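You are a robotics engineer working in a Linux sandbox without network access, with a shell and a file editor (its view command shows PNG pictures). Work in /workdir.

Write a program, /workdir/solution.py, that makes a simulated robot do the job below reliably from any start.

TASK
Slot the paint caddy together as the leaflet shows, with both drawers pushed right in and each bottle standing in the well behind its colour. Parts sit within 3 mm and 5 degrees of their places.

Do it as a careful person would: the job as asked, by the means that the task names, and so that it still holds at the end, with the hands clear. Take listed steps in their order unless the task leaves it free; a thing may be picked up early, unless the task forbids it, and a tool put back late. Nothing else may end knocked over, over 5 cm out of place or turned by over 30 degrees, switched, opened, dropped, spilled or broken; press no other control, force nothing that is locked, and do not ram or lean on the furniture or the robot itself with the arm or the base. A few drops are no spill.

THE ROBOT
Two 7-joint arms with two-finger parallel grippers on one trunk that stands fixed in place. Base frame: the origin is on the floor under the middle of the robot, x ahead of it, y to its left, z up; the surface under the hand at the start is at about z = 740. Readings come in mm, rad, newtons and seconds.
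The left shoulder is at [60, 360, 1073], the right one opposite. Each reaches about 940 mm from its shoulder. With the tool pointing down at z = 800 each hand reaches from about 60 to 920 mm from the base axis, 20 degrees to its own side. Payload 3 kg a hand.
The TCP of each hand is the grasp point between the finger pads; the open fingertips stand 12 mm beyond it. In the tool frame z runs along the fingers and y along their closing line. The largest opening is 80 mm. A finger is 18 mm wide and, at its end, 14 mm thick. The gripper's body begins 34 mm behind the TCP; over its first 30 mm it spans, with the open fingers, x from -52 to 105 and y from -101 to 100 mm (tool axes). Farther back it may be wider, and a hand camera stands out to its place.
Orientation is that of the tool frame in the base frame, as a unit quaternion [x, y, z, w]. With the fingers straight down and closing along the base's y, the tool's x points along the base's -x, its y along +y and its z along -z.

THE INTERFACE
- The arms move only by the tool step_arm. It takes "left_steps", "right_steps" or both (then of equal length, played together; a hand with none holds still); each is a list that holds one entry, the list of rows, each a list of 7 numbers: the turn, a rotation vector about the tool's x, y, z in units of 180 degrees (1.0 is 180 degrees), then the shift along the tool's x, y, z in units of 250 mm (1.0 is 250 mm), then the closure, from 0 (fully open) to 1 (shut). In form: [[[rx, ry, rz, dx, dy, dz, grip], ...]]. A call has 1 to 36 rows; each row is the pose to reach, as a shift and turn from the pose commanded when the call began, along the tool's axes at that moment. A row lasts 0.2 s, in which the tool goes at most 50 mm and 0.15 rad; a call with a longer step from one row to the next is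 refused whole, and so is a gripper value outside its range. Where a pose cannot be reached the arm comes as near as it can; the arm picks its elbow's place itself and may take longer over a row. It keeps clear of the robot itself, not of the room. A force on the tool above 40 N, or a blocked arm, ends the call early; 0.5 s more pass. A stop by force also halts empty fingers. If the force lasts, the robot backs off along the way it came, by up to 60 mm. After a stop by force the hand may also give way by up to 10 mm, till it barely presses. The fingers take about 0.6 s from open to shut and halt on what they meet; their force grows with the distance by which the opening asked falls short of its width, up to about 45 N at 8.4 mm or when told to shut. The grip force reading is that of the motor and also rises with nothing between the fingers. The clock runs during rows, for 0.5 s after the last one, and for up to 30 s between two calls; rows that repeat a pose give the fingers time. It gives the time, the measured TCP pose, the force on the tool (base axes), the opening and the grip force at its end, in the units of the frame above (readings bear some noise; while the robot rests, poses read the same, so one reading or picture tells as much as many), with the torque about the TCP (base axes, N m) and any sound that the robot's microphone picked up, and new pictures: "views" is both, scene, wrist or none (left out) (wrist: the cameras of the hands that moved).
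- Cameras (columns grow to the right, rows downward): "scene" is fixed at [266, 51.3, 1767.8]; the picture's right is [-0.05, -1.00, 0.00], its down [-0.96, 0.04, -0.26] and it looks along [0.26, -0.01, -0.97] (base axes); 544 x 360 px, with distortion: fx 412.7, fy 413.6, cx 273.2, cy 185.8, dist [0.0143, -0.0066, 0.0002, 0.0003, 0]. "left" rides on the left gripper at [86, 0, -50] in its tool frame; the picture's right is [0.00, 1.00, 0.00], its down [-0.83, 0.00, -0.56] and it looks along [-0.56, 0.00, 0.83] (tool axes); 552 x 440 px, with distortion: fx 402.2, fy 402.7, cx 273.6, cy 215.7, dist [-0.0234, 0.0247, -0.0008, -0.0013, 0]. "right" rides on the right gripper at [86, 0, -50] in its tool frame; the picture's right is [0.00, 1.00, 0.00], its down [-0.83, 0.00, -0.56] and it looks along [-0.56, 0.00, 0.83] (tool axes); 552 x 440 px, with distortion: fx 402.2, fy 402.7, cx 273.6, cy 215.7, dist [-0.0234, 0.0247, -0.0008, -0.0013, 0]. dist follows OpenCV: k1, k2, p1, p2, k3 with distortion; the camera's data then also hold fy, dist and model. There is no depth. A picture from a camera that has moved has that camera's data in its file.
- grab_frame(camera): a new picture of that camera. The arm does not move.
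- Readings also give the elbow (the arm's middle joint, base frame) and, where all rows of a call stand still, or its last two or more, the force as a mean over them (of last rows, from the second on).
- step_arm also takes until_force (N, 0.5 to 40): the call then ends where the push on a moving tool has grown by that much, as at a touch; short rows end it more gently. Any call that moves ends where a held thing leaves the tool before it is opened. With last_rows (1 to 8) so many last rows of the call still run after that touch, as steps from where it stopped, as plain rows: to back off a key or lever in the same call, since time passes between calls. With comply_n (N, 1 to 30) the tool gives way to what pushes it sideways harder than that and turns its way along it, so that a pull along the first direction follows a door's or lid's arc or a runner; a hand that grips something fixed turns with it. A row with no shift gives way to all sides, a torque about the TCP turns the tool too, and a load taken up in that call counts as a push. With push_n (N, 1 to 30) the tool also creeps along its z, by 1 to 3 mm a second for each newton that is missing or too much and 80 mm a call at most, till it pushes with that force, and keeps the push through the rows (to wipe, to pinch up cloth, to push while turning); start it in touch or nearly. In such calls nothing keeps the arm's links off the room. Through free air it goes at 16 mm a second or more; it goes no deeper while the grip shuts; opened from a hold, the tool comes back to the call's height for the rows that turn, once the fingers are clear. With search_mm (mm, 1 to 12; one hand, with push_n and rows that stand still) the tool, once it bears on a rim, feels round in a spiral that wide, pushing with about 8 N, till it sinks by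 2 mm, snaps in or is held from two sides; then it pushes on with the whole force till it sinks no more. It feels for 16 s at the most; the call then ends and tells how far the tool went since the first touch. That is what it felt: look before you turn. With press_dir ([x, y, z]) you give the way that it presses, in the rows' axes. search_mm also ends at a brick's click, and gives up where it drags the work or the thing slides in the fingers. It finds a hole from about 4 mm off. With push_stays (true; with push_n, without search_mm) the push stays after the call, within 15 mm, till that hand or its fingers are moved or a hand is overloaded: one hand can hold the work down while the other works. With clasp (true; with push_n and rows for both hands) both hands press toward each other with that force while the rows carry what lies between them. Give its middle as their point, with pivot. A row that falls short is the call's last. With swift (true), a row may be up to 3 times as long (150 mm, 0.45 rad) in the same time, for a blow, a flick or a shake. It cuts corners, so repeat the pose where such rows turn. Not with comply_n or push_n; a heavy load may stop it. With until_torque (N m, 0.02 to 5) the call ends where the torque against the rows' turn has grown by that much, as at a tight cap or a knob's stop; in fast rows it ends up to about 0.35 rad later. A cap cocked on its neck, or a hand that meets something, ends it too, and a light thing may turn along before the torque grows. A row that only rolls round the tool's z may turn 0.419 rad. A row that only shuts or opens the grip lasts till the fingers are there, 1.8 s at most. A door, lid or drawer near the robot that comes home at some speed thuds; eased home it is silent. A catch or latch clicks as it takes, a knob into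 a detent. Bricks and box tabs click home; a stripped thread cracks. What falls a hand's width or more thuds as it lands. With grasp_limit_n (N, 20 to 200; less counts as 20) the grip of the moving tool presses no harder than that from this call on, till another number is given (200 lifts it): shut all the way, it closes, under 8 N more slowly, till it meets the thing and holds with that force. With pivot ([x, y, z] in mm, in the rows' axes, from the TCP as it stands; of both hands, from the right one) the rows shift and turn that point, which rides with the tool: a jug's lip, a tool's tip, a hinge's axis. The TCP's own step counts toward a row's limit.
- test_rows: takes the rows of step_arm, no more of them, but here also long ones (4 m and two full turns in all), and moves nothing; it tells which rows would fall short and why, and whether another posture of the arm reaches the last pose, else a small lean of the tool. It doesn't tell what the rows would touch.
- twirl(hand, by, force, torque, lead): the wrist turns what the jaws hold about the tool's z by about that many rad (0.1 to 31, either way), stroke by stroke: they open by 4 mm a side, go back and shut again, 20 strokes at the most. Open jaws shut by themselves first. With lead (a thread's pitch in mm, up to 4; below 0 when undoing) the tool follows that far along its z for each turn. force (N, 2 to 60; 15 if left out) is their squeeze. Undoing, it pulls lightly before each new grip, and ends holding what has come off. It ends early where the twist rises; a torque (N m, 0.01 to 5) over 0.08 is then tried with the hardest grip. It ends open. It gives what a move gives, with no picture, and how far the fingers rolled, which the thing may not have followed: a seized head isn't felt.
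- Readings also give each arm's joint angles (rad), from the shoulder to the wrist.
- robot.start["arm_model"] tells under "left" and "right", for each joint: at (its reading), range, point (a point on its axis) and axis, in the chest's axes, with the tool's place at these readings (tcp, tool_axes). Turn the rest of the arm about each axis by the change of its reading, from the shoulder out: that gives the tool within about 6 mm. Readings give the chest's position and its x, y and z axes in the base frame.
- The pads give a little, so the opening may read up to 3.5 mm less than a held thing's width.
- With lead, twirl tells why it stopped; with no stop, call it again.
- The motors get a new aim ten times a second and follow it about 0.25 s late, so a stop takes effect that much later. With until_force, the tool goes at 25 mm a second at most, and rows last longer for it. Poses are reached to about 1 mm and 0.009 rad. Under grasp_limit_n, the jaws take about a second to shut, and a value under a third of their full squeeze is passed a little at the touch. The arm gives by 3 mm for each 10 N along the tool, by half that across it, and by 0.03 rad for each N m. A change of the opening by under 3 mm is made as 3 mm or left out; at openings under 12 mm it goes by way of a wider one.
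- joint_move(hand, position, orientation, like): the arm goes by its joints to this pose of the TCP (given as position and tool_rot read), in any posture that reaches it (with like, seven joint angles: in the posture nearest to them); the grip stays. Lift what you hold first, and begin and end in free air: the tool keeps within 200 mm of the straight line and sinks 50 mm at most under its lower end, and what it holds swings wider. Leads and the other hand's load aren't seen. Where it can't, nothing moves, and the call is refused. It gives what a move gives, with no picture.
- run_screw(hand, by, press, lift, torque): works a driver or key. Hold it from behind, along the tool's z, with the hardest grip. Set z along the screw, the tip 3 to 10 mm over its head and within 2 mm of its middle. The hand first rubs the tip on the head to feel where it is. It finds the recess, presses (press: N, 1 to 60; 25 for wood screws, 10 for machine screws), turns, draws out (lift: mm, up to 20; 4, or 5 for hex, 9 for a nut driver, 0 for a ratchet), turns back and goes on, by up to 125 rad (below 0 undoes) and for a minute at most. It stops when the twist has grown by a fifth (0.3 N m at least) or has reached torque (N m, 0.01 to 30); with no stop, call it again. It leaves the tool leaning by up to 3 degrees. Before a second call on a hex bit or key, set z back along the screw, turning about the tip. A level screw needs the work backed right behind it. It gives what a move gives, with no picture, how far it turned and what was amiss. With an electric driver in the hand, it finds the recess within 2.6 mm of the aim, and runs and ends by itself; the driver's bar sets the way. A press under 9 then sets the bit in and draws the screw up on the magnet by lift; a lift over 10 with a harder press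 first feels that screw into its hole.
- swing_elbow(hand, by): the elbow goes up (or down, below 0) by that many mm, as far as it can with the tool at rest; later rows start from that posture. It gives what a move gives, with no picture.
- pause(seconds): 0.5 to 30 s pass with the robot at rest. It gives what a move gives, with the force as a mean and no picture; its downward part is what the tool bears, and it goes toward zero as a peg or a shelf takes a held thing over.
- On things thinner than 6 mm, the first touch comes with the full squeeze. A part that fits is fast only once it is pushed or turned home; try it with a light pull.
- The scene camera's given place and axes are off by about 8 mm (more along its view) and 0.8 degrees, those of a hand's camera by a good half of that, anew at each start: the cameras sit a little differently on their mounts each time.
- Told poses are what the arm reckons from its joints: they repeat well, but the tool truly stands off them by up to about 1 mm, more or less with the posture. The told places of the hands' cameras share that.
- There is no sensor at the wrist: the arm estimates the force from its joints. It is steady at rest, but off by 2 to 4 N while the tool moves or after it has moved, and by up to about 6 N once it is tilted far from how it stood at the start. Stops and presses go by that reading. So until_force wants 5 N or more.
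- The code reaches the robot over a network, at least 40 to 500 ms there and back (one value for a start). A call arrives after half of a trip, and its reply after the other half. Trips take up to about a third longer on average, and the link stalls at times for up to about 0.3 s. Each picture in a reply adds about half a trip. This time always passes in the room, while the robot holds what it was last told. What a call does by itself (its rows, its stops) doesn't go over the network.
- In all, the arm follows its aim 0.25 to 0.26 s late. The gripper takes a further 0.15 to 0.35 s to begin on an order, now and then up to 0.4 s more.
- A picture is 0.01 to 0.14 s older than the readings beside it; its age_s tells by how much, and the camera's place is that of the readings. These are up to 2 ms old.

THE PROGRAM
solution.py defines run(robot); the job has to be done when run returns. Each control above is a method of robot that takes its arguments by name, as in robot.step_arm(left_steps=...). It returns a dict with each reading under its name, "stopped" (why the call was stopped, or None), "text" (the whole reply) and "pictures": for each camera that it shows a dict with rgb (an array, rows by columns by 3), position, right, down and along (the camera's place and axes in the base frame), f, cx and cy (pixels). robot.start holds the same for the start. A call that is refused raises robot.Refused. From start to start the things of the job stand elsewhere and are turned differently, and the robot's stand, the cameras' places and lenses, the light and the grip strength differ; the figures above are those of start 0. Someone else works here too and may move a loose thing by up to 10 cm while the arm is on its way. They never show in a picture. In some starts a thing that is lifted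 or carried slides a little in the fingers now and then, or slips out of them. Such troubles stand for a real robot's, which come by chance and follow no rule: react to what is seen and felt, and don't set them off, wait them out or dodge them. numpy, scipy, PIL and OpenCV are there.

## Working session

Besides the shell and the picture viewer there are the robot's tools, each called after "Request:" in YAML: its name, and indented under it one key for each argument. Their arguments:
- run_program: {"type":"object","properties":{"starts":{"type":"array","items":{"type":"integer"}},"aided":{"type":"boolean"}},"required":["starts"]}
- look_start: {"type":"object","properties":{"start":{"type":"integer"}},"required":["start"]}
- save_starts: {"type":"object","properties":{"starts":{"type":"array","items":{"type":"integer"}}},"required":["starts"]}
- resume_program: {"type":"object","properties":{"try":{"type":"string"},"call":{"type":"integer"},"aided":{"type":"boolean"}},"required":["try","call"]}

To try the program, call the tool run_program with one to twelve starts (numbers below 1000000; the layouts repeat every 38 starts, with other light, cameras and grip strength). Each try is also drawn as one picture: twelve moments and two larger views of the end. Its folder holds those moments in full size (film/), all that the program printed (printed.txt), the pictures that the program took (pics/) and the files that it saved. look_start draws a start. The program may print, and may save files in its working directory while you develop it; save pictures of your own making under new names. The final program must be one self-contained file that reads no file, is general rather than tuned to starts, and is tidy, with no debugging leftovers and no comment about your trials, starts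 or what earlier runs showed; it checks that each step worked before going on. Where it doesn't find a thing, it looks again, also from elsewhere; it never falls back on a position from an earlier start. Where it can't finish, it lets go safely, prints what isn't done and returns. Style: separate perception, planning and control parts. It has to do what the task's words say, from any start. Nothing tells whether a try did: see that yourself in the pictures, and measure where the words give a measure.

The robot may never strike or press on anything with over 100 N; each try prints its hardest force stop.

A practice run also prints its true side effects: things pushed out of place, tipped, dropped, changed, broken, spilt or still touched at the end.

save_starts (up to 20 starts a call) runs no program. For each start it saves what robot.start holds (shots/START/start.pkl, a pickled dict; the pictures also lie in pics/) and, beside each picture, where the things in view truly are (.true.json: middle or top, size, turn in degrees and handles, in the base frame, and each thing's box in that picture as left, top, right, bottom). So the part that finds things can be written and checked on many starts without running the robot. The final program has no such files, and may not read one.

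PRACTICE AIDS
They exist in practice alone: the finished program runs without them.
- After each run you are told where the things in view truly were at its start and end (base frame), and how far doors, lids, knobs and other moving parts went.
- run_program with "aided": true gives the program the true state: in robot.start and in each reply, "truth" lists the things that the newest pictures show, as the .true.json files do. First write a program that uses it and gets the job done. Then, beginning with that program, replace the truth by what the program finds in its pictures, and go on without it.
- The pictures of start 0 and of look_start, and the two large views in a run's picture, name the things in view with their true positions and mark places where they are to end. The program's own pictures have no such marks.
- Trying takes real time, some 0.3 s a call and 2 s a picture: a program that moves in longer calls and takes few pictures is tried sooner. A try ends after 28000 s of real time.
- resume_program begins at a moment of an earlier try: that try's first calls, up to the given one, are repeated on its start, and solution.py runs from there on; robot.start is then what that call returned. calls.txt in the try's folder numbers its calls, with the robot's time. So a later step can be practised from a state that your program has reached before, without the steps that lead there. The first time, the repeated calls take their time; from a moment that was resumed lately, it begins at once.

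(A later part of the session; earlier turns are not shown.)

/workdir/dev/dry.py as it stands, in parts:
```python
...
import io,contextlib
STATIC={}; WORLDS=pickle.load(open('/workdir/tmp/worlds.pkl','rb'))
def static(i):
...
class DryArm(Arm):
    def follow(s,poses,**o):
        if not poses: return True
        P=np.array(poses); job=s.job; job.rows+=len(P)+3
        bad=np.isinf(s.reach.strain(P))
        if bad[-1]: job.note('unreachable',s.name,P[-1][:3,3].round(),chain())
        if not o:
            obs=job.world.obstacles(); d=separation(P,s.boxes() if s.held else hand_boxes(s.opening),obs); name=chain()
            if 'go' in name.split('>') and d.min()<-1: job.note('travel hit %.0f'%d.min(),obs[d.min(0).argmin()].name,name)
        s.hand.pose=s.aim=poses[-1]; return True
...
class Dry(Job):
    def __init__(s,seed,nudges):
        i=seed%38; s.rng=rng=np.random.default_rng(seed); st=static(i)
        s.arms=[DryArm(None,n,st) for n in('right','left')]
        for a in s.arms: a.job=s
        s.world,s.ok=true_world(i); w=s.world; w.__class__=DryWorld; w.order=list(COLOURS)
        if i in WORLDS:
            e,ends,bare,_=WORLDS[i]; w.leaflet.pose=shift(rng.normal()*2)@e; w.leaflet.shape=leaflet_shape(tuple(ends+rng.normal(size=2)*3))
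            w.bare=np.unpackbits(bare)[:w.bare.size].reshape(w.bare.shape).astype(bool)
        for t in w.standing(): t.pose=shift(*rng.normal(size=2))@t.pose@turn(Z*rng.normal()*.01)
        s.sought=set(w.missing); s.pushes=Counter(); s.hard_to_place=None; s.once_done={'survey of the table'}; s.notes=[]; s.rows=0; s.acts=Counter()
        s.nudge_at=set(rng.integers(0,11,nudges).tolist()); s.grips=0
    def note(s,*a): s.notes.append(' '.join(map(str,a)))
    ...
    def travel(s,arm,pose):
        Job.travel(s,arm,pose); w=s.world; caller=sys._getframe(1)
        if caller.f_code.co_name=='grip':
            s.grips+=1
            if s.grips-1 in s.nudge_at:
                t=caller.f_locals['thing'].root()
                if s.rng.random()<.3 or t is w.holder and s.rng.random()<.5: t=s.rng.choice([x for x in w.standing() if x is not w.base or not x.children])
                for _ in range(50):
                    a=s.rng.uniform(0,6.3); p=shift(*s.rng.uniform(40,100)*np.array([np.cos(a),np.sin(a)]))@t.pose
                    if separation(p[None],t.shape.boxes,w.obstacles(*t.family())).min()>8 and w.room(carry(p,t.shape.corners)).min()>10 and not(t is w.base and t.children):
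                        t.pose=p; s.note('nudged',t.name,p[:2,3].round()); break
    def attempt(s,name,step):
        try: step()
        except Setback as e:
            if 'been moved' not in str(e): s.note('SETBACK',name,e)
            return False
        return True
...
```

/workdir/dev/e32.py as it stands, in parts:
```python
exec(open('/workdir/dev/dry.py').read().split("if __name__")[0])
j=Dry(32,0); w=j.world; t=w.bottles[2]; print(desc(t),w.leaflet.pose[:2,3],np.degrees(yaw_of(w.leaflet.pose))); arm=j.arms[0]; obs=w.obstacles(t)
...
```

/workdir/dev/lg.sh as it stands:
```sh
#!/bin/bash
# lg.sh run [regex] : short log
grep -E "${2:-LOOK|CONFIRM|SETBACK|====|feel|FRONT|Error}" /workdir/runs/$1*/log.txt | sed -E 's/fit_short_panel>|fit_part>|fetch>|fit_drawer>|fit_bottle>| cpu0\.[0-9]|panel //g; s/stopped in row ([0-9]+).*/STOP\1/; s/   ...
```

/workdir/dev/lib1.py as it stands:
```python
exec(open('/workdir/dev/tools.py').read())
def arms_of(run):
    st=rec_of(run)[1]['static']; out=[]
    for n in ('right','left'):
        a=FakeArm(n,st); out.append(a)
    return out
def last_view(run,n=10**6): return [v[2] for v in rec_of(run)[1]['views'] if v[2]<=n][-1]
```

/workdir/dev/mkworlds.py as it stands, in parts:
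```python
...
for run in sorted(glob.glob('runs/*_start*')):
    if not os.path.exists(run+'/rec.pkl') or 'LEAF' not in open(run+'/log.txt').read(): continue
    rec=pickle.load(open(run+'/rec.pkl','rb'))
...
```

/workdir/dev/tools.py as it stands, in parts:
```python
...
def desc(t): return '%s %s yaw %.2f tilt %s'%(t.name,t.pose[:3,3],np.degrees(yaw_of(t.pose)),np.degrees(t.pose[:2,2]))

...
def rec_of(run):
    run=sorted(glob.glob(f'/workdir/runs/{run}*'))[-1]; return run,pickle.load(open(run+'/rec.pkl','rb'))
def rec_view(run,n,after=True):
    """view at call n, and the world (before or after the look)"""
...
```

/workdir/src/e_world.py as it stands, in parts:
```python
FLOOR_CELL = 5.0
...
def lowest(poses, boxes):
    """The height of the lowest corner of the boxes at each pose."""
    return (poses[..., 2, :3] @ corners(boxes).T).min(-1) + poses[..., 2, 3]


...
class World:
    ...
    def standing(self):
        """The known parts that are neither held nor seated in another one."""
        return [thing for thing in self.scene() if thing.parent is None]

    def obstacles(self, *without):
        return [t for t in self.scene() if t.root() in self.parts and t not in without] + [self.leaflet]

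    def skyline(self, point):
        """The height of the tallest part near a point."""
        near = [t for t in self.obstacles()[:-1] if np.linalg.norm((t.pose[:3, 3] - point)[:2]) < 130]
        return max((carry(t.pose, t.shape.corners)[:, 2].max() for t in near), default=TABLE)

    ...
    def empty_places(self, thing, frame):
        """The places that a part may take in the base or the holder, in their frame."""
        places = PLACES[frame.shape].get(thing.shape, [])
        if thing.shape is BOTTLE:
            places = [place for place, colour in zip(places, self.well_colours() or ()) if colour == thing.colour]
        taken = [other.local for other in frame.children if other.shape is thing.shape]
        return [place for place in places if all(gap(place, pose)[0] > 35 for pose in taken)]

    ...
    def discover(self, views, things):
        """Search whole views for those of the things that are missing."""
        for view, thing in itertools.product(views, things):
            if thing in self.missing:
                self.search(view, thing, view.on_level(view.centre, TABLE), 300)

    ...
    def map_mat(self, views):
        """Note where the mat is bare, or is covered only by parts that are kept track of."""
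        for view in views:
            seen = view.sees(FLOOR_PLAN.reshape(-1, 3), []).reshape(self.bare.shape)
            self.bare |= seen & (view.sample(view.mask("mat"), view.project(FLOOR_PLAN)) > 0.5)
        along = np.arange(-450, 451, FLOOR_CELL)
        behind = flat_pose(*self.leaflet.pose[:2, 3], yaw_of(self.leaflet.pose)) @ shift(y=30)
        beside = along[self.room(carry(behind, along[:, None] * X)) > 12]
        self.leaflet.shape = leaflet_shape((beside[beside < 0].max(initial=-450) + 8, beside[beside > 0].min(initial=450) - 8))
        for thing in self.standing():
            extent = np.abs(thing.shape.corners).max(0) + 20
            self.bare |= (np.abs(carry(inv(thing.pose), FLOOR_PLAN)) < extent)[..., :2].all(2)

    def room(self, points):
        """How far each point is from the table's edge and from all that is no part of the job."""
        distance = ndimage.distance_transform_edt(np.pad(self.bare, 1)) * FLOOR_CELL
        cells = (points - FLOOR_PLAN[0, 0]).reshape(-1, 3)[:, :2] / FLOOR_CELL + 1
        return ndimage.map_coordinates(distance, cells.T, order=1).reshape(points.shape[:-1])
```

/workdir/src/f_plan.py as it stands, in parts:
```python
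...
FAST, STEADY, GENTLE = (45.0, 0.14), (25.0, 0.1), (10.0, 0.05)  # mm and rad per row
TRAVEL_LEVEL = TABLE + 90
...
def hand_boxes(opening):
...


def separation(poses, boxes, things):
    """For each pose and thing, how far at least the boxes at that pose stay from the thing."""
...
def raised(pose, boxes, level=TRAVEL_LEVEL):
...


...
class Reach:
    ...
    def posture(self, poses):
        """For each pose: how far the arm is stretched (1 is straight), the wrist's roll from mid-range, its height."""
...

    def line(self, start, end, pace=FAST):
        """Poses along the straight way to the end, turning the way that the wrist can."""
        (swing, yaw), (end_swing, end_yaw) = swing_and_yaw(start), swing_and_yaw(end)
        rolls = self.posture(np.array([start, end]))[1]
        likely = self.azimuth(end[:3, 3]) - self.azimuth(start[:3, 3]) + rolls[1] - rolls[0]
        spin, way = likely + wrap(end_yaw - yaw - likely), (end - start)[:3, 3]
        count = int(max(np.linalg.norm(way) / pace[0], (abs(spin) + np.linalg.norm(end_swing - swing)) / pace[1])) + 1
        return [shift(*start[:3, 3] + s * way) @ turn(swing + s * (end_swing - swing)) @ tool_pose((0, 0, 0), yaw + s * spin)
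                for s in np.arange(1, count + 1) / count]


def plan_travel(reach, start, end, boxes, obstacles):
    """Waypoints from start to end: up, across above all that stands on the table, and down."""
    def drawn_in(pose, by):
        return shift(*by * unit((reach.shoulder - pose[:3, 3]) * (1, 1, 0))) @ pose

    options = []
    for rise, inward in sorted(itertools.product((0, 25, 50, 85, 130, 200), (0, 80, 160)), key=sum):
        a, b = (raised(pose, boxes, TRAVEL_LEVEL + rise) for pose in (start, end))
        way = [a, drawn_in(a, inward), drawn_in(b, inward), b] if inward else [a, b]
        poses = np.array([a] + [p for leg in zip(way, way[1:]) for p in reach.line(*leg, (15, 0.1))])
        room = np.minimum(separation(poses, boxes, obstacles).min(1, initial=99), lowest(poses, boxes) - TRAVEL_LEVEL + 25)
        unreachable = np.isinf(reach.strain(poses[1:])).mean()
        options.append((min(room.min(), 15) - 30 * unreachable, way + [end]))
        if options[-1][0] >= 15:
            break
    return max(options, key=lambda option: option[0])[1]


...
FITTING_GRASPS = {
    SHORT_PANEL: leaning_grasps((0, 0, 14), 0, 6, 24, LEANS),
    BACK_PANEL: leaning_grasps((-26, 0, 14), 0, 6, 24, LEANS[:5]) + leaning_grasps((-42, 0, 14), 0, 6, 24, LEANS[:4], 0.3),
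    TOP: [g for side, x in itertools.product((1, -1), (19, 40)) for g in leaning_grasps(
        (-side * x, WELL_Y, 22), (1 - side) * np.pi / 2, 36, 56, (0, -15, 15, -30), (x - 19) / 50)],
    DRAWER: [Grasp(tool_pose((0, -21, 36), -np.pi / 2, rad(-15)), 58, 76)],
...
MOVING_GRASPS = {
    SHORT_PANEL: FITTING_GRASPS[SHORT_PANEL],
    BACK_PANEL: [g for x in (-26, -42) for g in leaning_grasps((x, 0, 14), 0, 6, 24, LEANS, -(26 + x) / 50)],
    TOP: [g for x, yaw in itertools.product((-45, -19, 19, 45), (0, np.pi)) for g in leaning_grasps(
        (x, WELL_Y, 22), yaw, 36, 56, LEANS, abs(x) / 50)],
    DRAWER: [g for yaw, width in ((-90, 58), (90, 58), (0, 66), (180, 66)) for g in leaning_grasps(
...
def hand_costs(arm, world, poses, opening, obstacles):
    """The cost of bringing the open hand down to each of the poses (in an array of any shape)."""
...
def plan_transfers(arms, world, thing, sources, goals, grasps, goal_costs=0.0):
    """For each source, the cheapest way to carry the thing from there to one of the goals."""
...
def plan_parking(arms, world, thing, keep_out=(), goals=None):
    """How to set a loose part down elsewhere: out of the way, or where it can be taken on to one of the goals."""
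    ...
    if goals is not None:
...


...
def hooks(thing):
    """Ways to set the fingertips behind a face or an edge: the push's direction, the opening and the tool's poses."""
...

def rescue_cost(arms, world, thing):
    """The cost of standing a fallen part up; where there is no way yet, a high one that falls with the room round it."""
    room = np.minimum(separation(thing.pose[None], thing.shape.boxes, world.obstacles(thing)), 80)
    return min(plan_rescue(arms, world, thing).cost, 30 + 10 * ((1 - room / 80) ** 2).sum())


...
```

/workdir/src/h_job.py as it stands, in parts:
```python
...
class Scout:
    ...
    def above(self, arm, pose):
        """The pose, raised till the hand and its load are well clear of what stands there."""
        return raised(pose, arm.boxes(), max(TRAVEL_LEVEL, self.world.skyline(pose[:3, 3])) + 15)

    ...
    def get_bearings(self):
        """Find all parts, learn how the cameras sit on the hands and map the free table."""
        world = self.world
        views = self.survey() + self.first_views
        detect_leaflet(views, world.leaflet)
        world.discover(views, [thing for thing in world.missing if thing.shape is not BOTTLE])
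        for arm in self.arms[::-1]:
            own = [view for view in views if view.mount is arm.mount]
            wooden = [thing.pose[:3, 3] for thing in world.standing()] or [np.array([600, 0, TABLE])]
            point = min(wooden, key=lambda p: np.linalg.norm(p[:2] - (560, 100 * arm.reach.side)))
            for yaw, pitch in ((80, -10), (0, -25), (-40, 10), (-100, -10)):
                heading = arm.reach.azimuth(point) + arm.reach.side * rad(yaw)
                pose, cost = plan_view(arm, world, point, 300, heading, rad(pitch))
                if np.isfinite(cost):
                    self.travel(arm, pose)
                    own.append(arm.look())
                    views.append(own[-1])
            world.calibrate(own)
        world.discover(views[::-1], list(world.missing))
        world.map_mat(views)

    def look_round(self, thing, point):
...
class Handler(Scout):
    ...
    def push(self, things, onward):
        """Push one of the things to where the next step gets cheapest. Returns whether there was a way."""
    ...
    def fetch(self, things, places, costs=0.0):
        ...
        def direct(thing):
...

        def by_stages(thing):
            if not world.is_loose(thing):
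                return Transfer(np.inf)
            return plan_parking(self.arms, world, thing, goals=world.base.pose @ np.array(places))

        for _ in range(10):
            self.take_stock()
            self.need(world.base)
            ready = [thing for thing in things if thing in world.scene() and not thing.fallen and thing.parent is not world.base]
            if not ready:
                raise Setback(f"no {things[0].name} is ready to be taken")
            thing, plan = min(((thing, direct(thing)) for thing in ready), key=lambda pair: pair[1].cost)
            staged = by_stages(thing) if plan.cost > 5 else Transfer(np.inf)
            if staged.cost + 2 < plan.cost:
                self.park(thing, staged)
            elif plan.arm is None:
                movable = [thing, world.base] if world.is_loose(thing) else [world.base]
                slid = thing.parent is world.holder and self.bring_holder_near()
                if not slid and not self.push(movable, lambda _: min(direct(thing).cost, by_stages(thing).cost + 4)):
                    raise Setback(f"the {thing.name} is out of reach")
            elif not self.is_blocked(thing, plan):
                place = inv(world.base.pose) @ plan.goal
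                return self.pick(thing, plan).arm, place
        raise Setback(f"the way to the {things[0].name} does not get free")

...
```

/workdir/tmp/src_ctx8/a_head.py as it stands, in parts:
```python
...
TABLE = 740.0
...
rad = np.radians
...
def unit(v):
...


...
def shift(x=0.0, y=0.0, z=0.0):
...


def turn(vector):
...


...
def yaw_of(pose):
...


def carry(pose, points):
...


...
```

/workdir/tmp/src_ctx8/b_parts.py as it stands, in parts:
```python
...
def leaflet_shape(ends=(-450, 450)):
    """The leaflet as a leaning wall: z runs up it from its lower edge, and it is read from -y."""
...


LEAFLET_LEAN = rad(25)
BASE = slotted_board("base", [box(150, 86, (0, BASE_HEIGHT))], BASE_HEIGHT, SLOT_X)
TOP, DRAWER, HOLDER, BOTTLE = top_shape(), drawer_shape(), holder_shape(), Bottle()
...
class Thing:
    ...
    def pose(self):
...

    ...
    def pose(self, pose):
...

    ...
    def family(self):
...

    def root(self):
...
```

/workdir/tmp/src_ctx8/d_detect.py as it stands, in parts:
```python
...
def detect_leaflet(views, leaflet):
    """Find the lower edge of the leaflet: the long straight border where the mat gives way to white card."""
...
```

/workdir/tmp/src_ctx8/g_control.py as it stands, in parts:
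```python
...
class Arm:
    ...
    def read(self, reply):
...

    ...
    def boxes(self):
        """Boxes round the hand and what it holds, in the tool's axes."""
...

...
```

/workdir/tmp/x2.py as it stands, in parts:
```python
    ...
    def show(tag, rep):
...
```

View /workdir/tmp/a.png

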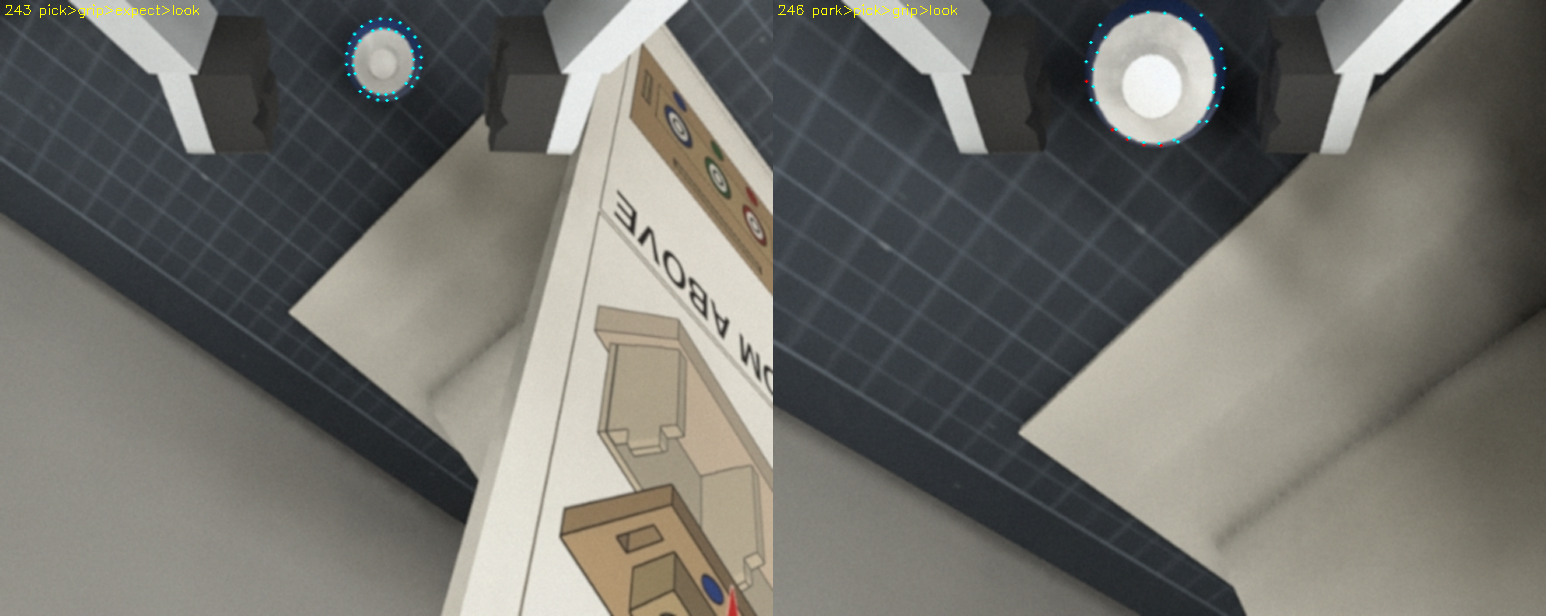

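```bash
cd /workdir; python - <<'E'
p='src/e_world.py'; s=open(p).read()
s=s.replace('''        self.leaflet.shape = leaflet_shape((beside[beside < 0].max(initial=-450) + 8, beside[beside > 0].min(initial=450) - 8))
''','''        left, right = beside[beside < 0].max(initial=-450), beside[beside > 0].min(initial=450)
        spare = min((right - left - LEAFLET_WIDTH) / 2, 15)
        self.leaflet.shape = leaflet_shape((left + spare, right - spare))
''')
s=s.replace("along = np.arange(-450, 451, FLOOR_CELL)","along = np.arange(-450, 451, 2.0)")
open(p,'w').write(s)
p='src/b_parts.py'; s=open(p).read()
s=s.replace("LEAFLET_LEAN = rad(25)","LEAFLET_LEAN, LEAFLET_WIDTH = rad(25), 422.0")
open(p,'w').write(s)
p='src/h_job.py'; s=open(p).read()
s=s.replace('''        world.discover(views[::-1], list(world.missing))
        world.map_mat(views)''','''        world.discover(views[::-1], list(world.missing))
        detect_leaflet(views, world.leaflet)
        world.map_mat(views)''')
open(p,'w').write(s)
p='dev/dry.py'; s=open(p).read()
s=s.replace("leaflet_shape(tuple(ends+rng.normal(size=2)*3))","leaflet_shape(tuple(ends.mean()+np.array([-211,211])+rng.normal()*2))")
open(p,'w').write(s)
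E
cat > dev/e33.py <<'E'
exec(open('/workdir/dev/lib1.py').read())
for run in sys.argv[1:]:
    path,rec=rec_of(run); first=min(rec['states']); ns=[v[2] for v in rec['views'] if v[2]<=first]
    views=[rec_view(run,n)[0] for n in ns]; _,w=rec_view(run,[v[2] for v in rec['views'] if v[2]>first][0],after=False); st=rec['states'][first]
    print(run,'old',w.leaflet.pose[:2,3],np.degrees(yaw_of(w.leaflet.pose)).round(1),w.leaflet.shape.boxes[0][:,0],carry(w.leaflet.pose,np.outer(w.leaflet.shape.boxes[0][:,0],X))[:,:2].ravel())
    for v in views: v.mount.error,v.mount.cast=st['arms'][v.hand=='left'][:2]
    w.bare[:]=False; t0=time.time(); detect_leaflet(views,w.leaflet); t1=time.time()-t0; w.map_mat(views)
    print('   new',w.leaflet.pose[:2,3],np.degrees(yaw_of(w.leaflet.pose)).round(1),w.leaflet.shape.boxes[0][:,0],carry(w.leaflet.pose,np.outer(w.leaflet.shape.boxes[0][:,0],X))[:,:2].ravel(),'%.1fs'%t1)
E
python dev/e33.py 029_start32 032_start32 034_start13 034_start12 034_start14 032_start0 032_start1
```

```text
029_start32 old [866.58 -57.  ] -93.4 [-220.  225.] [ 879.77  162.6   853.09 -281.6 ]
   new [872.22 -63.  ] -93.4 [-211.  211.] [ 884.87  147.62  859.57 -273.62] 0.4s
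032_start32 old [868.8 -60. ] -94.0 [-212.  217.] [ 883.63  151.48  853.62 -276.47]
   new [872.22 -63.  ] -93.4 [-212.  210.] [ 884.93  148.62  859.63 -272.62] 0.3s
034_start13 old [827.67  33.  ] -89.4 [-217.  217.] [ 825.5   249.99  829.84 -183.99]
   new [830.7  30. ] -89.4 [-214.  208.] [ 828.56  243.99  832.78 -177.99] 0.3s
034_start12 old [834. -33.] -90.0 [-217.  212.] [ 834.  184.  834. -245.]
   new [837. -42.] -90.0 [-223.  199.] [ 837.  181.  837. -241.] 0.3s
034_start14 old [840. -90.] -90.0 [-227.  207.] [ 840.  137.  840. -297.]
   new [837. -87.] -90.0 [-218.  204.] [ 837.  131.  837. -291.] 0.3s
032_start0 old [799.32  21.  ] -85.4 [-212.  217.] [ 782.38  232.32  816.66 -195.31]
   new [802.74  18.  ] -86.0 [-214.  208.] [ 787.77  231.48  817.29 -189.49] 0.3s
032_start1 old [936. -48.] -90.0 [-232.  197.] [ 936.  184.  936. -245.]
   new [936. -30.] -90.0 [-211.  211.] [ 936.  181.  936. -241.] 0.3s
```

```bash
cd /workdir; sed -i 's/w.leaflet.pose=shift(rng.normal()\*2)@e/w.leaflet.pose=shift(2+rng.normal()*2)@e/' dev/dry.py; export OMP_NUM_THREADS=1 OPENBLAS_NUM_THREADS=1; (timeout 570 python dev/dry.py 0 113 0 > tmp/dry_a.txt 2>&1 &  timeout 570 python dev/dry.py 114 265 1 > tmp/dry_b.txt 2>&1; wait); wc -l tmp/dry_?.txt; cat tmp/dry_a.txt tmp/dry_b.txt | grep -E "FAIL|SETBACK|unreach|hit|Error" | sed 's/park | /p/; s/push | /q/; s/hs | //' | cut -c1-260
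```

```text
  114 tmp/dry_a.txt
  136 tmp/dry_b.txt
  250 total
9 | L9 | ok |  | p0 | q0 | [0. 0.] | 3s | unreachable right [440. 260. 794.] fit_drawer>enter_drawer>move
28 | L28 | ok |  | p1 | q0 | [0. 0.] | 2s | unreachable right [773. -33. 935.] fit_part>fetch>pick>lift>move
29 | L29 | ok |  | p0 | q0 | [0. 0.] | 2s | unreachable right [676. 116. 907.] hover>travel>travel>go>move
47 | L9 | ok |  | p0 | q0 | [0. 0.] | 3s | unreachable right [440. 260. 794.] fit_drawer>enter_drawer>move
50 | L12 | ok |  | p1 | q0 | [0. 0.] | 2s | unreachable right [ 453. -282.  898.] enter_drawer>fetch>pick>lift>move
66 | L28 | ok |  | p1 | q0 | [0. 0.] | 2s | unreachable right [770. -32. 935.] fit_part>fetch>pick>lift>move
85 | L9 | ok |  | p0 | q0 | [0. 0.] | 3s | unreachable right [440. 260. 794.] fit_drawer>enter_drawer>move
104 | L28 | ok |  | p1 | q0 | [0. 0.] | 2s | unreachable right [772. -31. 935.] fit_part>fetch>pick>lift>move
105 | L29 | ok |  | p0 | q0 | [0. 0.] | 2s | unreachable right [676. 116. 907.] hover>travel>travel>go>move
123 | L9 | ok |  | p0 | q0 | [0. 0.] | 2s | unreachable right [440. 260. 794.] fit_drawer>enter_drawer>move
142 | L28 | ok |  | p2 | q0 | [0. 0.] | 2s | unreachable right [772. -34. 935.] fit_part>fetch>pick>lift>move | nudged drawer [ 564. -210.]
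161 | L9 | ok |  | p0 | q0 | [0. 0.] | 3s | nudged drawer [ 654. -304.] | unreachable right [440. 260. 794.] fit_drawer>enter_drawer>move
167 | L15 | ok |  | p2 | q0 | [0. 0.] | 3s | nudged green bottle [677. -22.] | SETBACK second drawer something is in the way of the drawer
180 | L28 | ok |  | p1 | q0 | [0. 0.] | 2s | nudged green bottle [619. 188.] | unreachable right [771. -32. 935.] fit_part>fetch>pick>lift>move
181 | L29 | ok |  | p1 | q0 | [0. 0.] | 3s | nudged top [ 697. -137.] | unreachable right [676. 116. 907.] hover>travel>travel>go>move
184 | L32 | FAIL blue bottle |  | p3 | q0 | [0. 0.] | 28s | nudged blue bottle [ 963. -378.] | SETBACK blue bottle the blue bottle is out of reach x7
199 | L9 | ok |  | p0 | q0 | [0. 0.] | 3s | unreachable right [440. 260. 794.] fit_drawer>enter_drawer>move
218 | L28 | ok |  | p1 | q0 | [0. 0.] | 2s | nudged panel holder [744. 221.] | unreachable right [772. -32. 935.] fit_part>fetch>pick>lift>move
222 | L32 | ok |  | p3 | q0 | [0. 0.] | 3s | nudged drawer [ 536. -245.] | travel hit -2 leaflet set_down>travel>travel>go>move
225 | L35 | FAIL top |  | p2 | q0 | [0. 0.] | 62s | nudged red bottle [591.  17.] | SETBACK top the top is out of reach x8
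237 | L9 | ok |  | p0 | q0 | [0. 0.] | 3s | nudged drawer [ 556. -237.] | unreachable right [440. 260. 794.] fit_drawer>enter_drawer>move
243 | L15 | FAIL back panel |  | p0 | q0 | [0. 0.] | 16s | nudged panel holder [813. 388.] | SETBACK back panel the back panel is out of reach x8
```

```bash
cd /workdir; for f in runs/02[1-9]*/log.txt runs/03*/log.txt; do grep -H -B3 -E "SETBACK.*(has been moved|not to be seen)" $f | grep -E "SETBACK" | sed -E 's/runs\///; s/\/log.txt//; s/ +/ /g' | cut -c1-120; done | head -40; python - <<'E'
exec(open('/workdir/dev/dry.py').read().split("if __name__")[0])
show([cv2.imread(f'tmp/dry_{s}.png') for s in (184,225,243)],cols=3)
E
```

```text
022_start16: 161 284.3 SETBACK fit_part>slot_in>hover>need the base is not to be seen
022_start16: 181 321.9 SETBACK fit_part>fetch>pick>grip the top has been moved
022_start20: 70 122.3 SETBACK clear_way>park>pick>grip the drawer has been moved
027_start25: 132 232.6 SETBACK fit_part>slot_in>hover>need the base is not to be seen
028_start28: 190 371.2 SETBACK fetch>park>pick>grip the drawer has been moved
029_start35: 99 168.3 SETBACK make_room>park>pick>grip the drawer has been moved
029_start37: 252 487.4 SETBACK fit_part>fetch>pick>grip the short panel has been moved
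029_start37: 262 508.4 SETBACK fit_part>fetch>pick>grip the short panel has been moved
032_start32: 243 447.9 SETBACK fetch>park>pick>grip the blue bottle has been moved
032_start32: 256 473.6 SETBACK fetch>park>pick>grip the blue bottle has been moved
032_start32: 267 496.8 SETBACK fetch>park>pick>grip the blue bottle has been moved
032_start32: 277 518.9 SETBACK fetch>park>pick>grip the blue bottle has been moved
032_start32: 287 541.1 SETBACK fetch>park>pick>grip the blue bottle has been moved
032_start32: 297 562.9 SETBACK fetch>park>pick>grip the blue bottle has been moved
032_start32: 307 585.0 SETBACK fetch>park>pick>grip the blue bottle has been moved
032_start32: 317 607.3 SETBACK fetch>park>pick>grip the blue bottle has been moved
034_start10: 146 248.8 SETBACK fit_part>fetch>pick>grip the top has been moved
034_start14: 149 295.1 SETBACK fit_part>fetch>pick>grip the top has been moved
```

View /workdir/tmp/a.png

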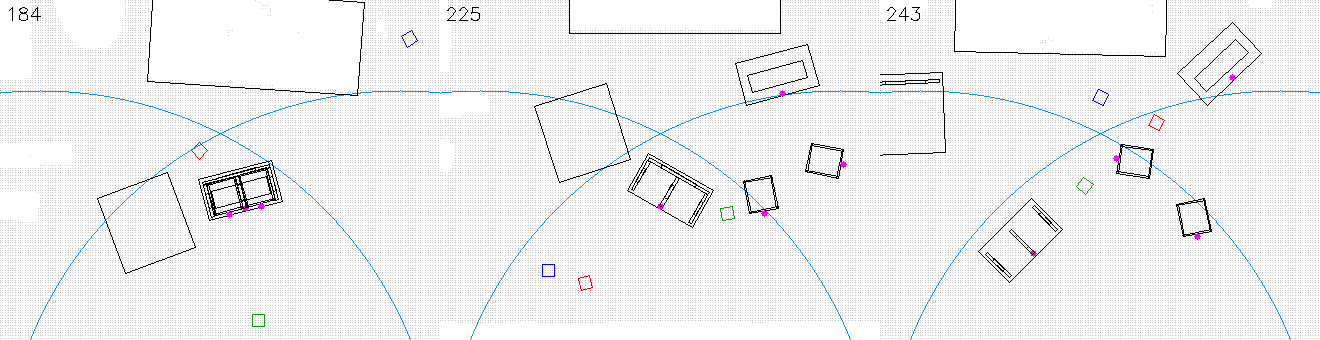

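```bash
cd /workdir; cat > dev/e34.py <<'E'
exec(open('/workdir/dev/dry.py').read().split("if __name__")[0])
j=Dry(225,0); w=j.world; t=w.top; print(desc(t),w.leaflet.pose[:2,3],np.degrees(yaw_of(w.leaflet.pose))); arm=j.arms[0]; obs=w.obstacles(t)
print('grasps')
for g in MOVING_GRASPS[TOP]:
    P=(t.pose@g.pose)[None]; st=max(arm.reach.posture(P)[0][0],arm.reach.posture(shift(z=80)@P)[0][0])
    if st<1.04: print(g.pose[:3,3].round(),P[0,:3,2].round(2),'st %.3f'%st,'roll %.0f'%np.degrees(arm.reach.posture(P)[1][0]),'sep %.0f'%separation(P,hand_boxes(g.opening),obs).min(),'low %.0f'%(lowest(P,hand_boxes(g.opening))[0]-TABLE))
print('hooks')
for d,op,P in hooks(t):
    st=np.maximum(arm.reach.posture(P)[0],arm.reach.posture(shift(z=80)@P)[0]); sep=separation(P,hand_boxes(op),obs).min(1); own=separation(P,hand_boxes(op),[t]).min(1); c=hand_costs(arm,w,P,op,obs)
    for k in np.flatnonzero((st<1.01)&(sep>-8)&(own>1.5))[:4]:
        if d[0]<.5: print(d.round(2),'op %.0f'%op,P[k,:3,3].round(),P[k,:3,2].round(2),'st %.3f sep %.0f c %.1f'%(st[k],sep[k],c[k]))
E
python dev/e34.py; bash dev/lg.sh 029_start35 "AT top|LEAF|====|PICK|SETBACK|push>feel" 150 | head -40
```

```text
top [ 891.44 -233.46  740.  ] yaw -74.75 tilt [0. 0.] [979.98 -33.  ] -89.99999999999999
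grasps
hooks
[ 0.26 -0.96  0.  ] op 0 [ 866. -142.  756.] [ 0.23  0.06 -0.97] st 0.992 sep 19 c 1.8
[ 0.26 -0.96  0.  ] op 0 [ 866. -142.  757.] [ 0.45  0.12 -0.88] st 0.950 sep 18 c 0.4
[ 0.26 -0.96  0.  ] op 0 [ 866. -142.  757.] [ 0.62  0.17 -0.77] st 0.932 sep 10 c 0.9
[ 0.26 -0.96  0.  ] op 0 [ 866. -142.  756.] [ 0.23  0.06 -0.97] st 0.992 sep 19 c 1.7
[-0.26  0.96  0.  ] op 0 [ 916. -325.  757.] [ 0.45  0.12 -0.88] st 0.982 sep 31 c 1.2
[-0.26  0.96  0.  ] op 0 [ 916. -325.  757.] [ 0.62  0.17 -0.77] st 0.963 sep 10 c inf
[-0.26  0.96  0.  ] op 0 [ 916. -325.  757.] [ 0.45  0.12 -0.88] st 0.982 sep 50 c 3.2
[-0.26  0.96  0.  ] op 0 [ 916. -325.  757.] [ 0.62  0.17 -0.77] st 0.963 sep 10 c inf
[ 0.26 -0.96  0.  ] op 0 [ 867. -160.  764.] [ 0.23  0.06 -0.97] st 0.984 sep 35 c 1.5
[ 0.26 -0.96  0.  ] op 0 [ 867. -160.  765.] [ 0.45  0.12 -0.88] st 0.942 sep 28 c 0.3
[ 0.26 -0.96  0.  ] op 0 [ 867. -160.  765.] [ 0.62  0.17 -0.77] st 0.923 sep 15 c 0.5
[ 0.26 -0.96  0.  ] op 0 [ 867. -160.  764.] [ 0.23  0.06 -0.97] st 0.984 sep 35 c 1.4
[-0.26  0.96  0.  ] op 0 [ 908. -309.  764.] [ 0.23  0.06 -0.97] st 1.010 sep 34 c inf
[-0.26  0.96  0.  ] op 0 [ 908. -309.  765.] [ 0.45  0.12 -0.88] st 0.968 sep 22 c 0.7
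[-0.26  0.96  0.  ] op 0 [ 908. -309.  765.] [ 0.62  0.17 -0.77] st 0.950 sep 13 c inf
[-0.26  0.96  0.  ] op 0 [ 908. -309.  764.] [ 0.23  0.06 -0.97] st 1.010 sep 30 c inf
[-0.96 -0.26  0.  ] op 70 [ 921. -225.  765.] [ 0.45  0.12 -0.88] st 0.997 sep 26 c inf
[-0.96 -0.26  0.  ] op 70 [ 922. -225.  765.] [ 0.62  0.17 -0.77] st 0.977 sep 18 c 2.4
[-0.96 -0.26  0.  ] op 70 [ 921. -225.  765.] [ 0.45  0.12 -0.88] st 0.997 sep 37 c inf
[-0.96 -0.26  0.  ] op 70 [ 922. -225.  765.] [ 0.62  0.17 -0.77] st 0.977 sep 18 c inf
 31 51.5 AT top [ 890.84 -233.96 740.72] -76.1
 31 51.5 LEAF [975. -33.] [-225. 220.]
 31 51.5 ===== bring_holder_near
 31 51.5 ===== push
 31 51.5 ===== fit_part
 31 51.5 ===== push
 31 51.5 PICK short 1.1 l w6 lean 0>0 tcp [ 0. 0. 14.]
 49 83.8 ===== site_base
 49 83.8 ===== push
 49 83.8 ===== park
 49 83.8 PICK red bottle 1.3 r w24 lean 0>0 tcp [ 0. 0. 49.]
 67 114.6 ===== push
 67 114.6 ===== park
 67 114.6 PICK blue bottle 1.2 l w24 lean 0>0 tcp [ 0. 0. 49.]
 84 141.8 ===== push
 95 160.2 ===== make_room
 95 160.2 ===== park
 95 160.2 PICK drawer 2.3 r w58 lean 30>30 tcp [ 0. 0. 43.]
 99 168.3 SETBACK make_room>park>pick>grip the drawer has been moved
 99 168.3 ===== recover
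 107 180.6 ===== push
 109 183.0 ===== make_room
 109 183.0 ===== fit_part
 109 183.0 ===== push
 109 183.0 PICK short 0.4 l w6 lean 0>0 tcp [ 0. 0. 14.]
 126 208.6 ===== fit_part
 126 208.6 ===== push
 126 208.6 PICK short 1.2 l w6 lean 0>0 tcp [ 0. 0. 14.]
 142 230.0 ===== fit_part
 142 230.0 ===== push
 142 230.0 PICK back 0.8 l w6 lean 15>15 tcp [-26. 0. 16.]
 161 256.6 ===== fit_part
 161 256.6 ===== push
 161 256.6 ===== push
 167 283.2 r push>feel 24 [922.0, -227.0, 765.0] F [0, 0, 3] w 70.1 J [0.1, 1.4, 0.1, 0.9, 0.1, 0.2, -3.3]
 168 287.0 r push>feel 16 [863.7, -241.3, 765.5] F [2, 2, 3] w 70.1 J [0.0, 1.1, 0.1, 1.4, -0.0, -0.1, -3.3]
 171 289.5 ===== push
 171 289.5 PICK top 1.8 r w36 lean 0>0 tcp [19. -4. 22.]
 189 316.8 ===== fit_drawer
 189 316.8 ===== push
```

```bash
cd /workdir; cat > dev/e35.py <<'E'
exec(open('/workdir/dev/dry.py').read().split("if __name__")[0])
ATTEMPTS=1
j=Dry(225,1); j.run(); w=j.world; t=w.top; print(desc(t),j.notes); arm=j.arms[0]; obs=w.obstacles(t)
for d,op,P in hooks(t):
    c=hand_costs(arm,w,P,op,obs); own=separation(P,hand_boxes(op),[t]).min(1)
    for k in np.flatnonzero(np.isfinite(c)):
        print(d.round(2),'op %.0f'%op,P[k,:3,3].round(),P[k,:3,2].round(2),'own %.1f c %.1f'%(own[k],c[k]),[hand_costs(arm,w,(shift(*(x+5)*d)@P[k])[None],op,obs).round(1)[0] for x in (20,35,55,75,100)]) if d[0]<-.5 else 0
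print([w.room(carry(shift(-x)@t.pose,t.shape.corners)).min() for x in (0,20,35,55,75)])
for x in (0,20,35,55,75,100):
    p=t.pose; t.pose=shift(*x*np.array([-.96,-.26,0]))@p; goals=w.base.pose@np.array(w.empty_places(t,w.base))
    print(x,plan_transfers(j.arms,w,t,[t.pose],goals,FITTING_GRASPS[TOP])[0].cost,plan_parking(j.arms,w,t,goals=goals).cost); t.pose=p
print(desc(w.base))
for a in j.arms: print(a.name,[hand_costs(a,w,goals@g.pose,g.opening,obs).round(1)[0] for g in FITTING_GRASPS[TOP]])
E
python dev/e35.py | sed 's/np.float64//g'
```

```text
Not done: top, first drawer, second drawer, blue bottle, green bottle, red bottle, last check
top [ 891.44 -233.46  740.  ] yaw -74.75 tilt [0. 0.] ['nudged red bottle [591.  17.]', 'SETBACK top the top is out of reach']
[-0.96 -0.26  0.  ] op 70 [ 922. -225.  757.] [ 0.62  0.17 -0.77] own -6.4 c 2.9 [(2.5), (inf), (inf), (inf), (7.4)]
[-0.96 -0.26  0.  ] op 70 [ 922. -225.  765.] [ 0.62  0.17 -0.77] own 2.0 c 2.4 [(2.1), (inf), (inf), (inf), (7.6)]
[(66.10849477298086), (79.12590736477762), (89.88905092623794), (105.70383437281313), (122.74655145176986)]
0 inf inf
20 inf inf
35 inf inf
55 1.681957235666295 3.693506497761879
75 0.8577224969240964 2.9214666921315446
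100 6.5335998983904435 2.57687016236674
base [660.  -20.  740.7] yaw -120.00 tilt [ 0. -0.]
right [(inf), (inf), (inf), (inf), (inf), (inf), (inf), (inf), (0.5), (0.5), (0.5), (0.8), (0.5), (0.5), (0.3), (0.5)]
left [(0.5), (0.5), (0.5), (0.4), (0.5), (0.5), (0.3), (0.4), (0.7), (0.5), (1.6), (0.4), (0.7), (0.5), (1.7), (0.4)]
```

```bash
cd /workdir; python - <<'E'
p='src/h_job.py'; s=open(p).read()
s=s.replace('''            return plan_parking(self.arms, world, thing, goals=world.base.pose @ np.array(places))

''','''            return plan_parking(self.arms, world, thing, goals=world.base.pose @ np.array(places))

        def after_push(thing, was_away, _):
            # Where no single push makes the part fetchable, one that brings it nearer will do for now.
            gain = was_away - remoteness(self.arms, thing)
            return min(direct(thing).cost, by_stages(thing).cost + 4, 40 - gain / 5 if gain > 10 else np.inf)

''')
s=s.replace("self.push(movable, lambda _: min(direct(thing).cost, by_stages(thing).cost + 4)):","self.push(movable, partial(after_push, thing, remoteness(self.arms, thing))):")
open(p,'w').write(s)
p='src/f_plan.py'; s=open(p).read()
s=s.replace('''def rescue_cost(arms, world, thing):''','''def remoteness(arms, thing):
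    """How far a part is from the nearer shoulder."""
    return min(np.linalg.norm(thing.pose[:2, 3] - arm.reach.shoulder[:2]) for arm in arms)


def rescue_cost(arms, world, thing):''')
open(p,'w').write(s)
p='dev/dry.py'; s=open(p).read()
a=s.index("        if caller.f_code.co_name=='grip':"); b=s.index("    def attempt")
s=s[:a]+'''        if caller.f_code.co_name in('grip','hover'):
            s.grips+=1
            if s.grips-1 in s.nudge_at:
                t=caller.f_locals['thing'].root() if 'thing' in caller.f_locals else caller.f_locals['frame']
                if s.rng.random()<.3 or t is w.holder: t=s.rng.choice([x for x in w.standing() if x is not w.holder])
                for _ in range(50):
                    a=s.rng.uniform(0,6.3); p=shift(*s.rng.uniform(40,100)*np.array([np.cos(a),np.sin(a)]))@t.pose@turn(Z*s.rng.normal()*.15)
                    if separation(p[None],t.shape.boxes,w.obstacles(*t.family())).min()>8 and w.room(carry(p,t.shape.corners)).min()>10 and np.hypot(*p[:2,3])<920:
                        t.pose=p; s.note('nudged',t.name,len(t.children),p[:2,3].round()); break
'''+s[b:]
s=s.replace("rng.integers(0,11,nudges)","rng.integers(0,22,nudges)").replace("if bad[-1]: job.note","if bad[-1] and (s.reach.posture(P[-1:])[0][0]>1.004 or abs(s.reach.posture(P[-1:])[1][0])>s.reach.roll_span or -s.reach.side*P[-1,1,3]>270): job.note")
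s=s.replace("STATIC={};","ATTEMPTS=3; STATIC={};")
open(p,'w').write(s)
E
cat > dev/dr.sh <<'E'
#!/bin/bash
# dr.sh first count nudges
cd /workdir; export OMP_NUM_THREADS=1 OPENBLAS_NUM_THREADS=1; h=$(($2/2))
(timeout 560 python dev/dry.py $1 $(($1+h-1)) $3 > tmp/dry_a.txt 2>&1 &  timeout 560 python dev/dry.py $(($1+h)) $(($1+$2-1)) $3 > tmp/dry_b.txt 2>&1; wait)
cat tmp/dry_?.txt | wc -l; cat tmp/dry_a.txt tmp/dry_b.txt | grep -E "FAIL|SETBACK|unreach|hit|Error" | sed 's/park | /p/; s/push | /q/; s/hs | //; s/ |  |/ |/; s/ | \[0. 0.\]//' | cut -c1-250
E
python dev/e35.py | head -2; bash dev/dr.sh 300 304 1
```

```text
The caddy is put together.
top [660.  -20.  800.7] yaw -120.00 tilt [ 0. -0.] ['nudged red bottle 0 [591.  17.]']
Still running in the background as job /tmp/bash_jobs.1000/bc1c8a17ded1 (pid 9428).Traceback (most recent call last):
  File "/workdir/dev/e35.py", line 10, in <module>
    p=t.pose; t.pose=shift(*x*np.array([-.96,-.26,0]))@p; goals=w.base.pose@np.array(w.empty_places(t,w.base))
                                                                ~~~~~~~~~~~^~~~~~~~~~~~~~~~~~~~~~~~~~~~~~~~~~~
ValueError: matmul: Input operand 1 has a mismatch in its core dimension 0, with gufunc signature (n?,k),(k,m?)->(n?,m?) (size 0 is different from 4)
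```

```bash
cat /tmp/bash_jobs.1000/bc1c8a17ded1/stdout | tail -n +3
```

```text
290
350 | L8 | ok | p3 | q0 | 3s | nudged red bottle 0 [ 772. -163.] | SETBACK blue bottle something is in the way of the blue bottle
364 | L22 | ok | p2 | q0 | 4s | nudged base 3 [715. -62.] | SETBACK back panel the way to the place of the back panel is not free
371 | L29 | ok | p0 | q0 | 2s | unreachable right [676. 116. 907.] hover>travel>travel>go>move | nudged drawer 0 [ 496. -101.]
379 | L37 | ok | p4 | q0 | 4s | nudged base 6 [585. -69.] | unreachable right [ 506. -159.  794.] fit_drawer>enter_drawer>move
409 | L29 | ok | p0 | q0 | 2s | nudged drawer 0 [ 429. -101.] | unreachable right [676. 116. 907.] hover>travel>travel>go>move
485 | L29 | ok | p0 | q0 | 2s | unreachable right [676. 116. 907.] hover>travel>travel>go>move | nudged base 9 [749.  95.]
523 | L29 | ok | p0 | q0 | 2s | nudged base 2 [598.  83.] | unreachable right [676. 116. 907.] hover>travel>travel>go>move
536 | L4 | ok | p0 | q0 | 3s | nudged base 2 [362. 174.] | SETBACK third short panel the way to the place of the short panel is not free
561 | L29 | ok | p0 | q0 | 2s | nudged blue bottle 0 [722. 229.] | unreachable right [676. 116. 907.] hover>travel>travel>go>move
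```

```bash
cd /workdir; sed -i "s/job.note('unreachable',s.name,P\[-1\]\[:3,3\].round(),chain())/job.note('unreachable',s.name,P[-1][:3,3].round(),'st %.3f roll %.0f'%(s.reach.posture(P[-1:])[0][0],np.degrees(abs(s.reach.posture(P[-1:])[1][0])-s.reach.roll_span)),chain())/" dev/dry.py; python dev/dry.py 371 371 1;python dev/dry.py 379 379 1; grep -h "TEXT" runs/02[1-9]*/log.txt runs/03*/log.txt | grep -v "hardest press" | cut -c1-220 | sed -E 's/ +/ /g' | tail -12; grep -n "hover" runs/028_start29/log.txt | cut -c1-170 | sed -n 9,12p
```

```text
371 | L29 | ok |  | park | 0 | push | 0 | hs | [0. 0.] | 3s | unreachable right [676. 116. 907.] st 1.011 roll -160 hover>travel>travel>go>move | nudged drawer 0 [ 496. -101.]
379 | L37 | ok |  | park | 4 | push | 0 | hs | [0. 0.] | 5s | nudged base 6 [585. -69.] | unreachable right [ 506. -159.  794.] st 0.513 roll 0 fit_drawer>enter_drawer>move
 32 53.9 TEXT right hand out of reach, approached as far as the arm can: row 1 [0.04, 0.557, 0.536, 1.627, -0.237, 1.473, 0.168]
 35 57.8 TEXT right hand out of reach, approached as far as the arm can: row 1 [-0.386, 0.051, 0.696, 2.496, 0.204, 0.497, -1.044]
 39 65.8 TEXT right hand out of reach, approached as far as the arm can: row 1 [0.119, 0.258, 0.332, 2.086, -0.353, 0.805, -1.545]
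 148 244.7 TEXT right hand out of reach, approached as far as the arm can: row 1 [0.042, 0.239, 0.173, 2.351, -0.298, 0.311, -2.686]
 187 312.9 TEXT right hand out of reach, approached as far as the arm can: row 1 [-0.056, 0.258, 0.508, 2.361, -0.529, 0.333, -2.487]
 208 342.9 TEXT right hand out of reach, approached as far as the arm can: row 1 [0.84, 0.693, 0.26, 1.641, -0.564, 0.902, -1.215]
 230 388.1 TEXT left hand out of reach, approached as far as the arm can: row 1 [0.147, 0.318, 0.445, 2.187, -0.216, 0.681, 0.7]
 240 402.5 TEXT left hand out of reach, approached as far as the arm can: row 1 [-0.271, -0.04, 0.829, 2.571, 0.044, 0.593, -1.576]
 249 417.9 TEXT left hand out of reach, approached as far as the arm can: row 1 [0.017, 0.588, 0.291, 1.735, -0.211, 0.848, 0.4]
 259 433.7 TEXT left hand out of reach, approached as far as the arm can: row 1 [-0.204, -0.031, 0.674, 2.566, 0.049, 0.6, -1.674]
 277 462.9 TEXT left hand out of reach, approached as far as the arm can: row 1 [-0.264, -0.024, 0.651, 2.56, 0.024, 0.592, -1.737]
 280 467.7 TEXT left hand out of reach, approached as far as the arm can: row 1 [-0.265, -0.155, 0.737, 2.573, 0.12, 0.857, -0.162]
143: 117  244.5 l LOOK attempt>fit_part>slot_in>hover top:0.2/0.0 base:0.5/0.0 drawer:0.3/0.2 drawer:0.3/0.1 HELD back panel d=[ 1.59  0.18 -0.99] r=[ 0.18 -0.54 -0.03] s
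188: 154  325.5 r LOOK attempt>fit_part>slot_in>hover panel holder:1.2/0.7 base:0.7/0.5 HELD top d=[ 0.12  0.21 -0.11] r=[-0.06 -0.12  0.11] sup=[  0.95 244.  ]  cpu0.1
211: 172  369.9 r LOOK attempt>fit_drawer>enter_drawer>hover base:1.0/0.0 drawer:0.4/0.1 HELD drawer d=[-21.67   0.26   0.64] r=[  0.2  -29.54  -0.03] sup=[  1. 104.]  cp
213: 174  373.8 r LOOK attempt>fit_drawer>enter_drawer>hover base:0.6/0.0 drawer:0.2/0.1 HELD drawer d=[-0.36 -0.08 -0.47] r=[-0.02 -0.73 -0.09] sup=[  0.99 104.  ]  cpu0
```

```bash
cd /workdir; python - <<'E'
p='src/f_plan.py'; s=open(p).read()
s=s.replace('''    def line(self, start, end, pace=FAST):''','''    def drawn_in(self, pose, by):
        return shift(*by * unit((self.shoulder - pose[:3, 3]) * (1, 1, 0))) @ pose

    def within(self, pose):
        """The pose, drawn in toward the shoulder as far as it takes for the arm to be long enough."""
        poses = np.array([self.drawn_in(pose, by) for by in range(0, 60, 3)])
        return poses[np.argmax(self.posture(poses)[0] < 0.997)]

    def line(self, start, end, pace=FAST):''')
s=s.replace('''    def drawn_in(pose, by):
        return shift(*by * unit((reach.shoulder - pose[:3, 3]) * (1, 1, 0))) @ pose

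''','')
s=s.replace("way = [a, drawn_in(a, inward), drawn_in(b, inward), b]","way = [a, reach.drawn_in(a, inward), reach.drawn_in(b, inward), b]")
open(p,'w').write(s)
p='src/h_job.py'; s=open(p).read()
s=s.replace("        return raised(pose, arm.boxes(), max(TRAVEL_LEVEL, self.world.skyline(pose[:3, 3])) + 15)","        return arm.reach.within(raised(pose, arm.boxes(), max(TRAVEL_LEVEL, self.world.skyline(pose[:3, 3])) + 15))")
open(p,'w').write(s)
E
python dev/dry.py 371 371 1; bash dev/lg.sh 034_start12 "PICK top|SETBACK|HELD top" 210 | head -20; echo; bash dev/lg.sh 034_start11 "PICK|SETBACK|SPACE" 150
```

```text
371 | L29 | ok |  | park | 0 | push | 0 | hs | [0. 0.] | 3s | nudged drawer 0 [ 496. -101.]
 134 223.4 PICK top 1.0 r w36 lean 15>15 tcp [19. -4. 24.]
 147 252.5 r LOOK attempt>slot_in>hover base:0.7/0.2 HELD top d=[-0.15 0.24 -0.27] r=[-0.01 -0.31 -0.17] sup=[ 0.95 228. ] 
 147 252.5 SETBACK attempt>slot_in>hover the way to the place of the top is not free
 151 262.7 r LOOK recover>put_away>put_down>set_down HELD top d=[ 0.28 -0.25 0.42] r=[0.02 0.22 0.05] sup=[ 0.98 231. ] 
 159 276.9 PICK top 1.0 r w36 lean 15>15 tcp [19. -4. 24.]
 171 301.8 r LOOK attempt>slot_in>hover base:0.7/0.0 HELD top d=[-0.12 0.2 -0.68] r=[-0.21 -0.32 0.01] sup=[ 0.95 228. ] 
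 171 301.8 SETBACK attempt>slot_in>hover the way to the place of the top is not free
 174 310.9 r LOOK recover>put_away>put_down>set_down HELD top d=[ 0.32 -0.01 3.25] r=[ 0.05 3.78 -0.11] sup=[ 0.98 233. ] 
 183 326.2 PICK top 1.0 r w36 lean 15>15 tcp [19. -4. 24.]
 195 352.1 r LOOK attempt>slot_in>hover base:0.5/0.0 HELD top d=[0.68 0.09 2.5 ] r=[ 0.02 4.64 -0.02] sup=[ 0.93 238. ] 
 199 357.0 r LOOK attempt>slot_in>line_up HELD top d=[0.06 0.05 0.17] r=[-0.05 0.1 0.01] sup=[ 0.95 238. ] 
 245 444.0 SETBACK pick>lift>move the drawer has slipped out of the fingers

 33 72.7 PICK short 0.4 r w6 lean 0>0 tcp [ 0. 0. 14.]
 52 111.0 PICK top 2.8 l w36 lean 0>0 tcp [-19. -4. 22.]
 84 187.4 PICK short 0.8 l w6 lean 0>0 tcp [ 0. 0. 14.]
 103 227.0 PICK short 0.9 l w6 lean 0>0 tcp [ 0. 0. 14.]
 120 260.3 PICK back 0.1 l w6 lean 0>0 tcp [-26. 0. 14.]
 138 294.7 PICK top 0.5 l w36 lean 0>0 tcp [-19. -4. 22.]
 157 334.1 PICK drawer 0.0 r w58 lean 15>15 tcp [ 0. -21. 36.]
 192 420.6 PICK drawer 0.7 r w58 lean 15>15 tcp [ 0. -21. 36.]
 223 493.9 PICK blue bottle 0.5 r w24 lean 0>0 tcp [ 0. 0. 49.]
 240 525.3 PICK green bottle 0.7 r w24 lean 15>15 tcp [ 0. 0. 51.]
 259 570.6 PICK red bottle 0.4 r w24 lean 0>0 tcp [ 0. 0. 49.]
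```

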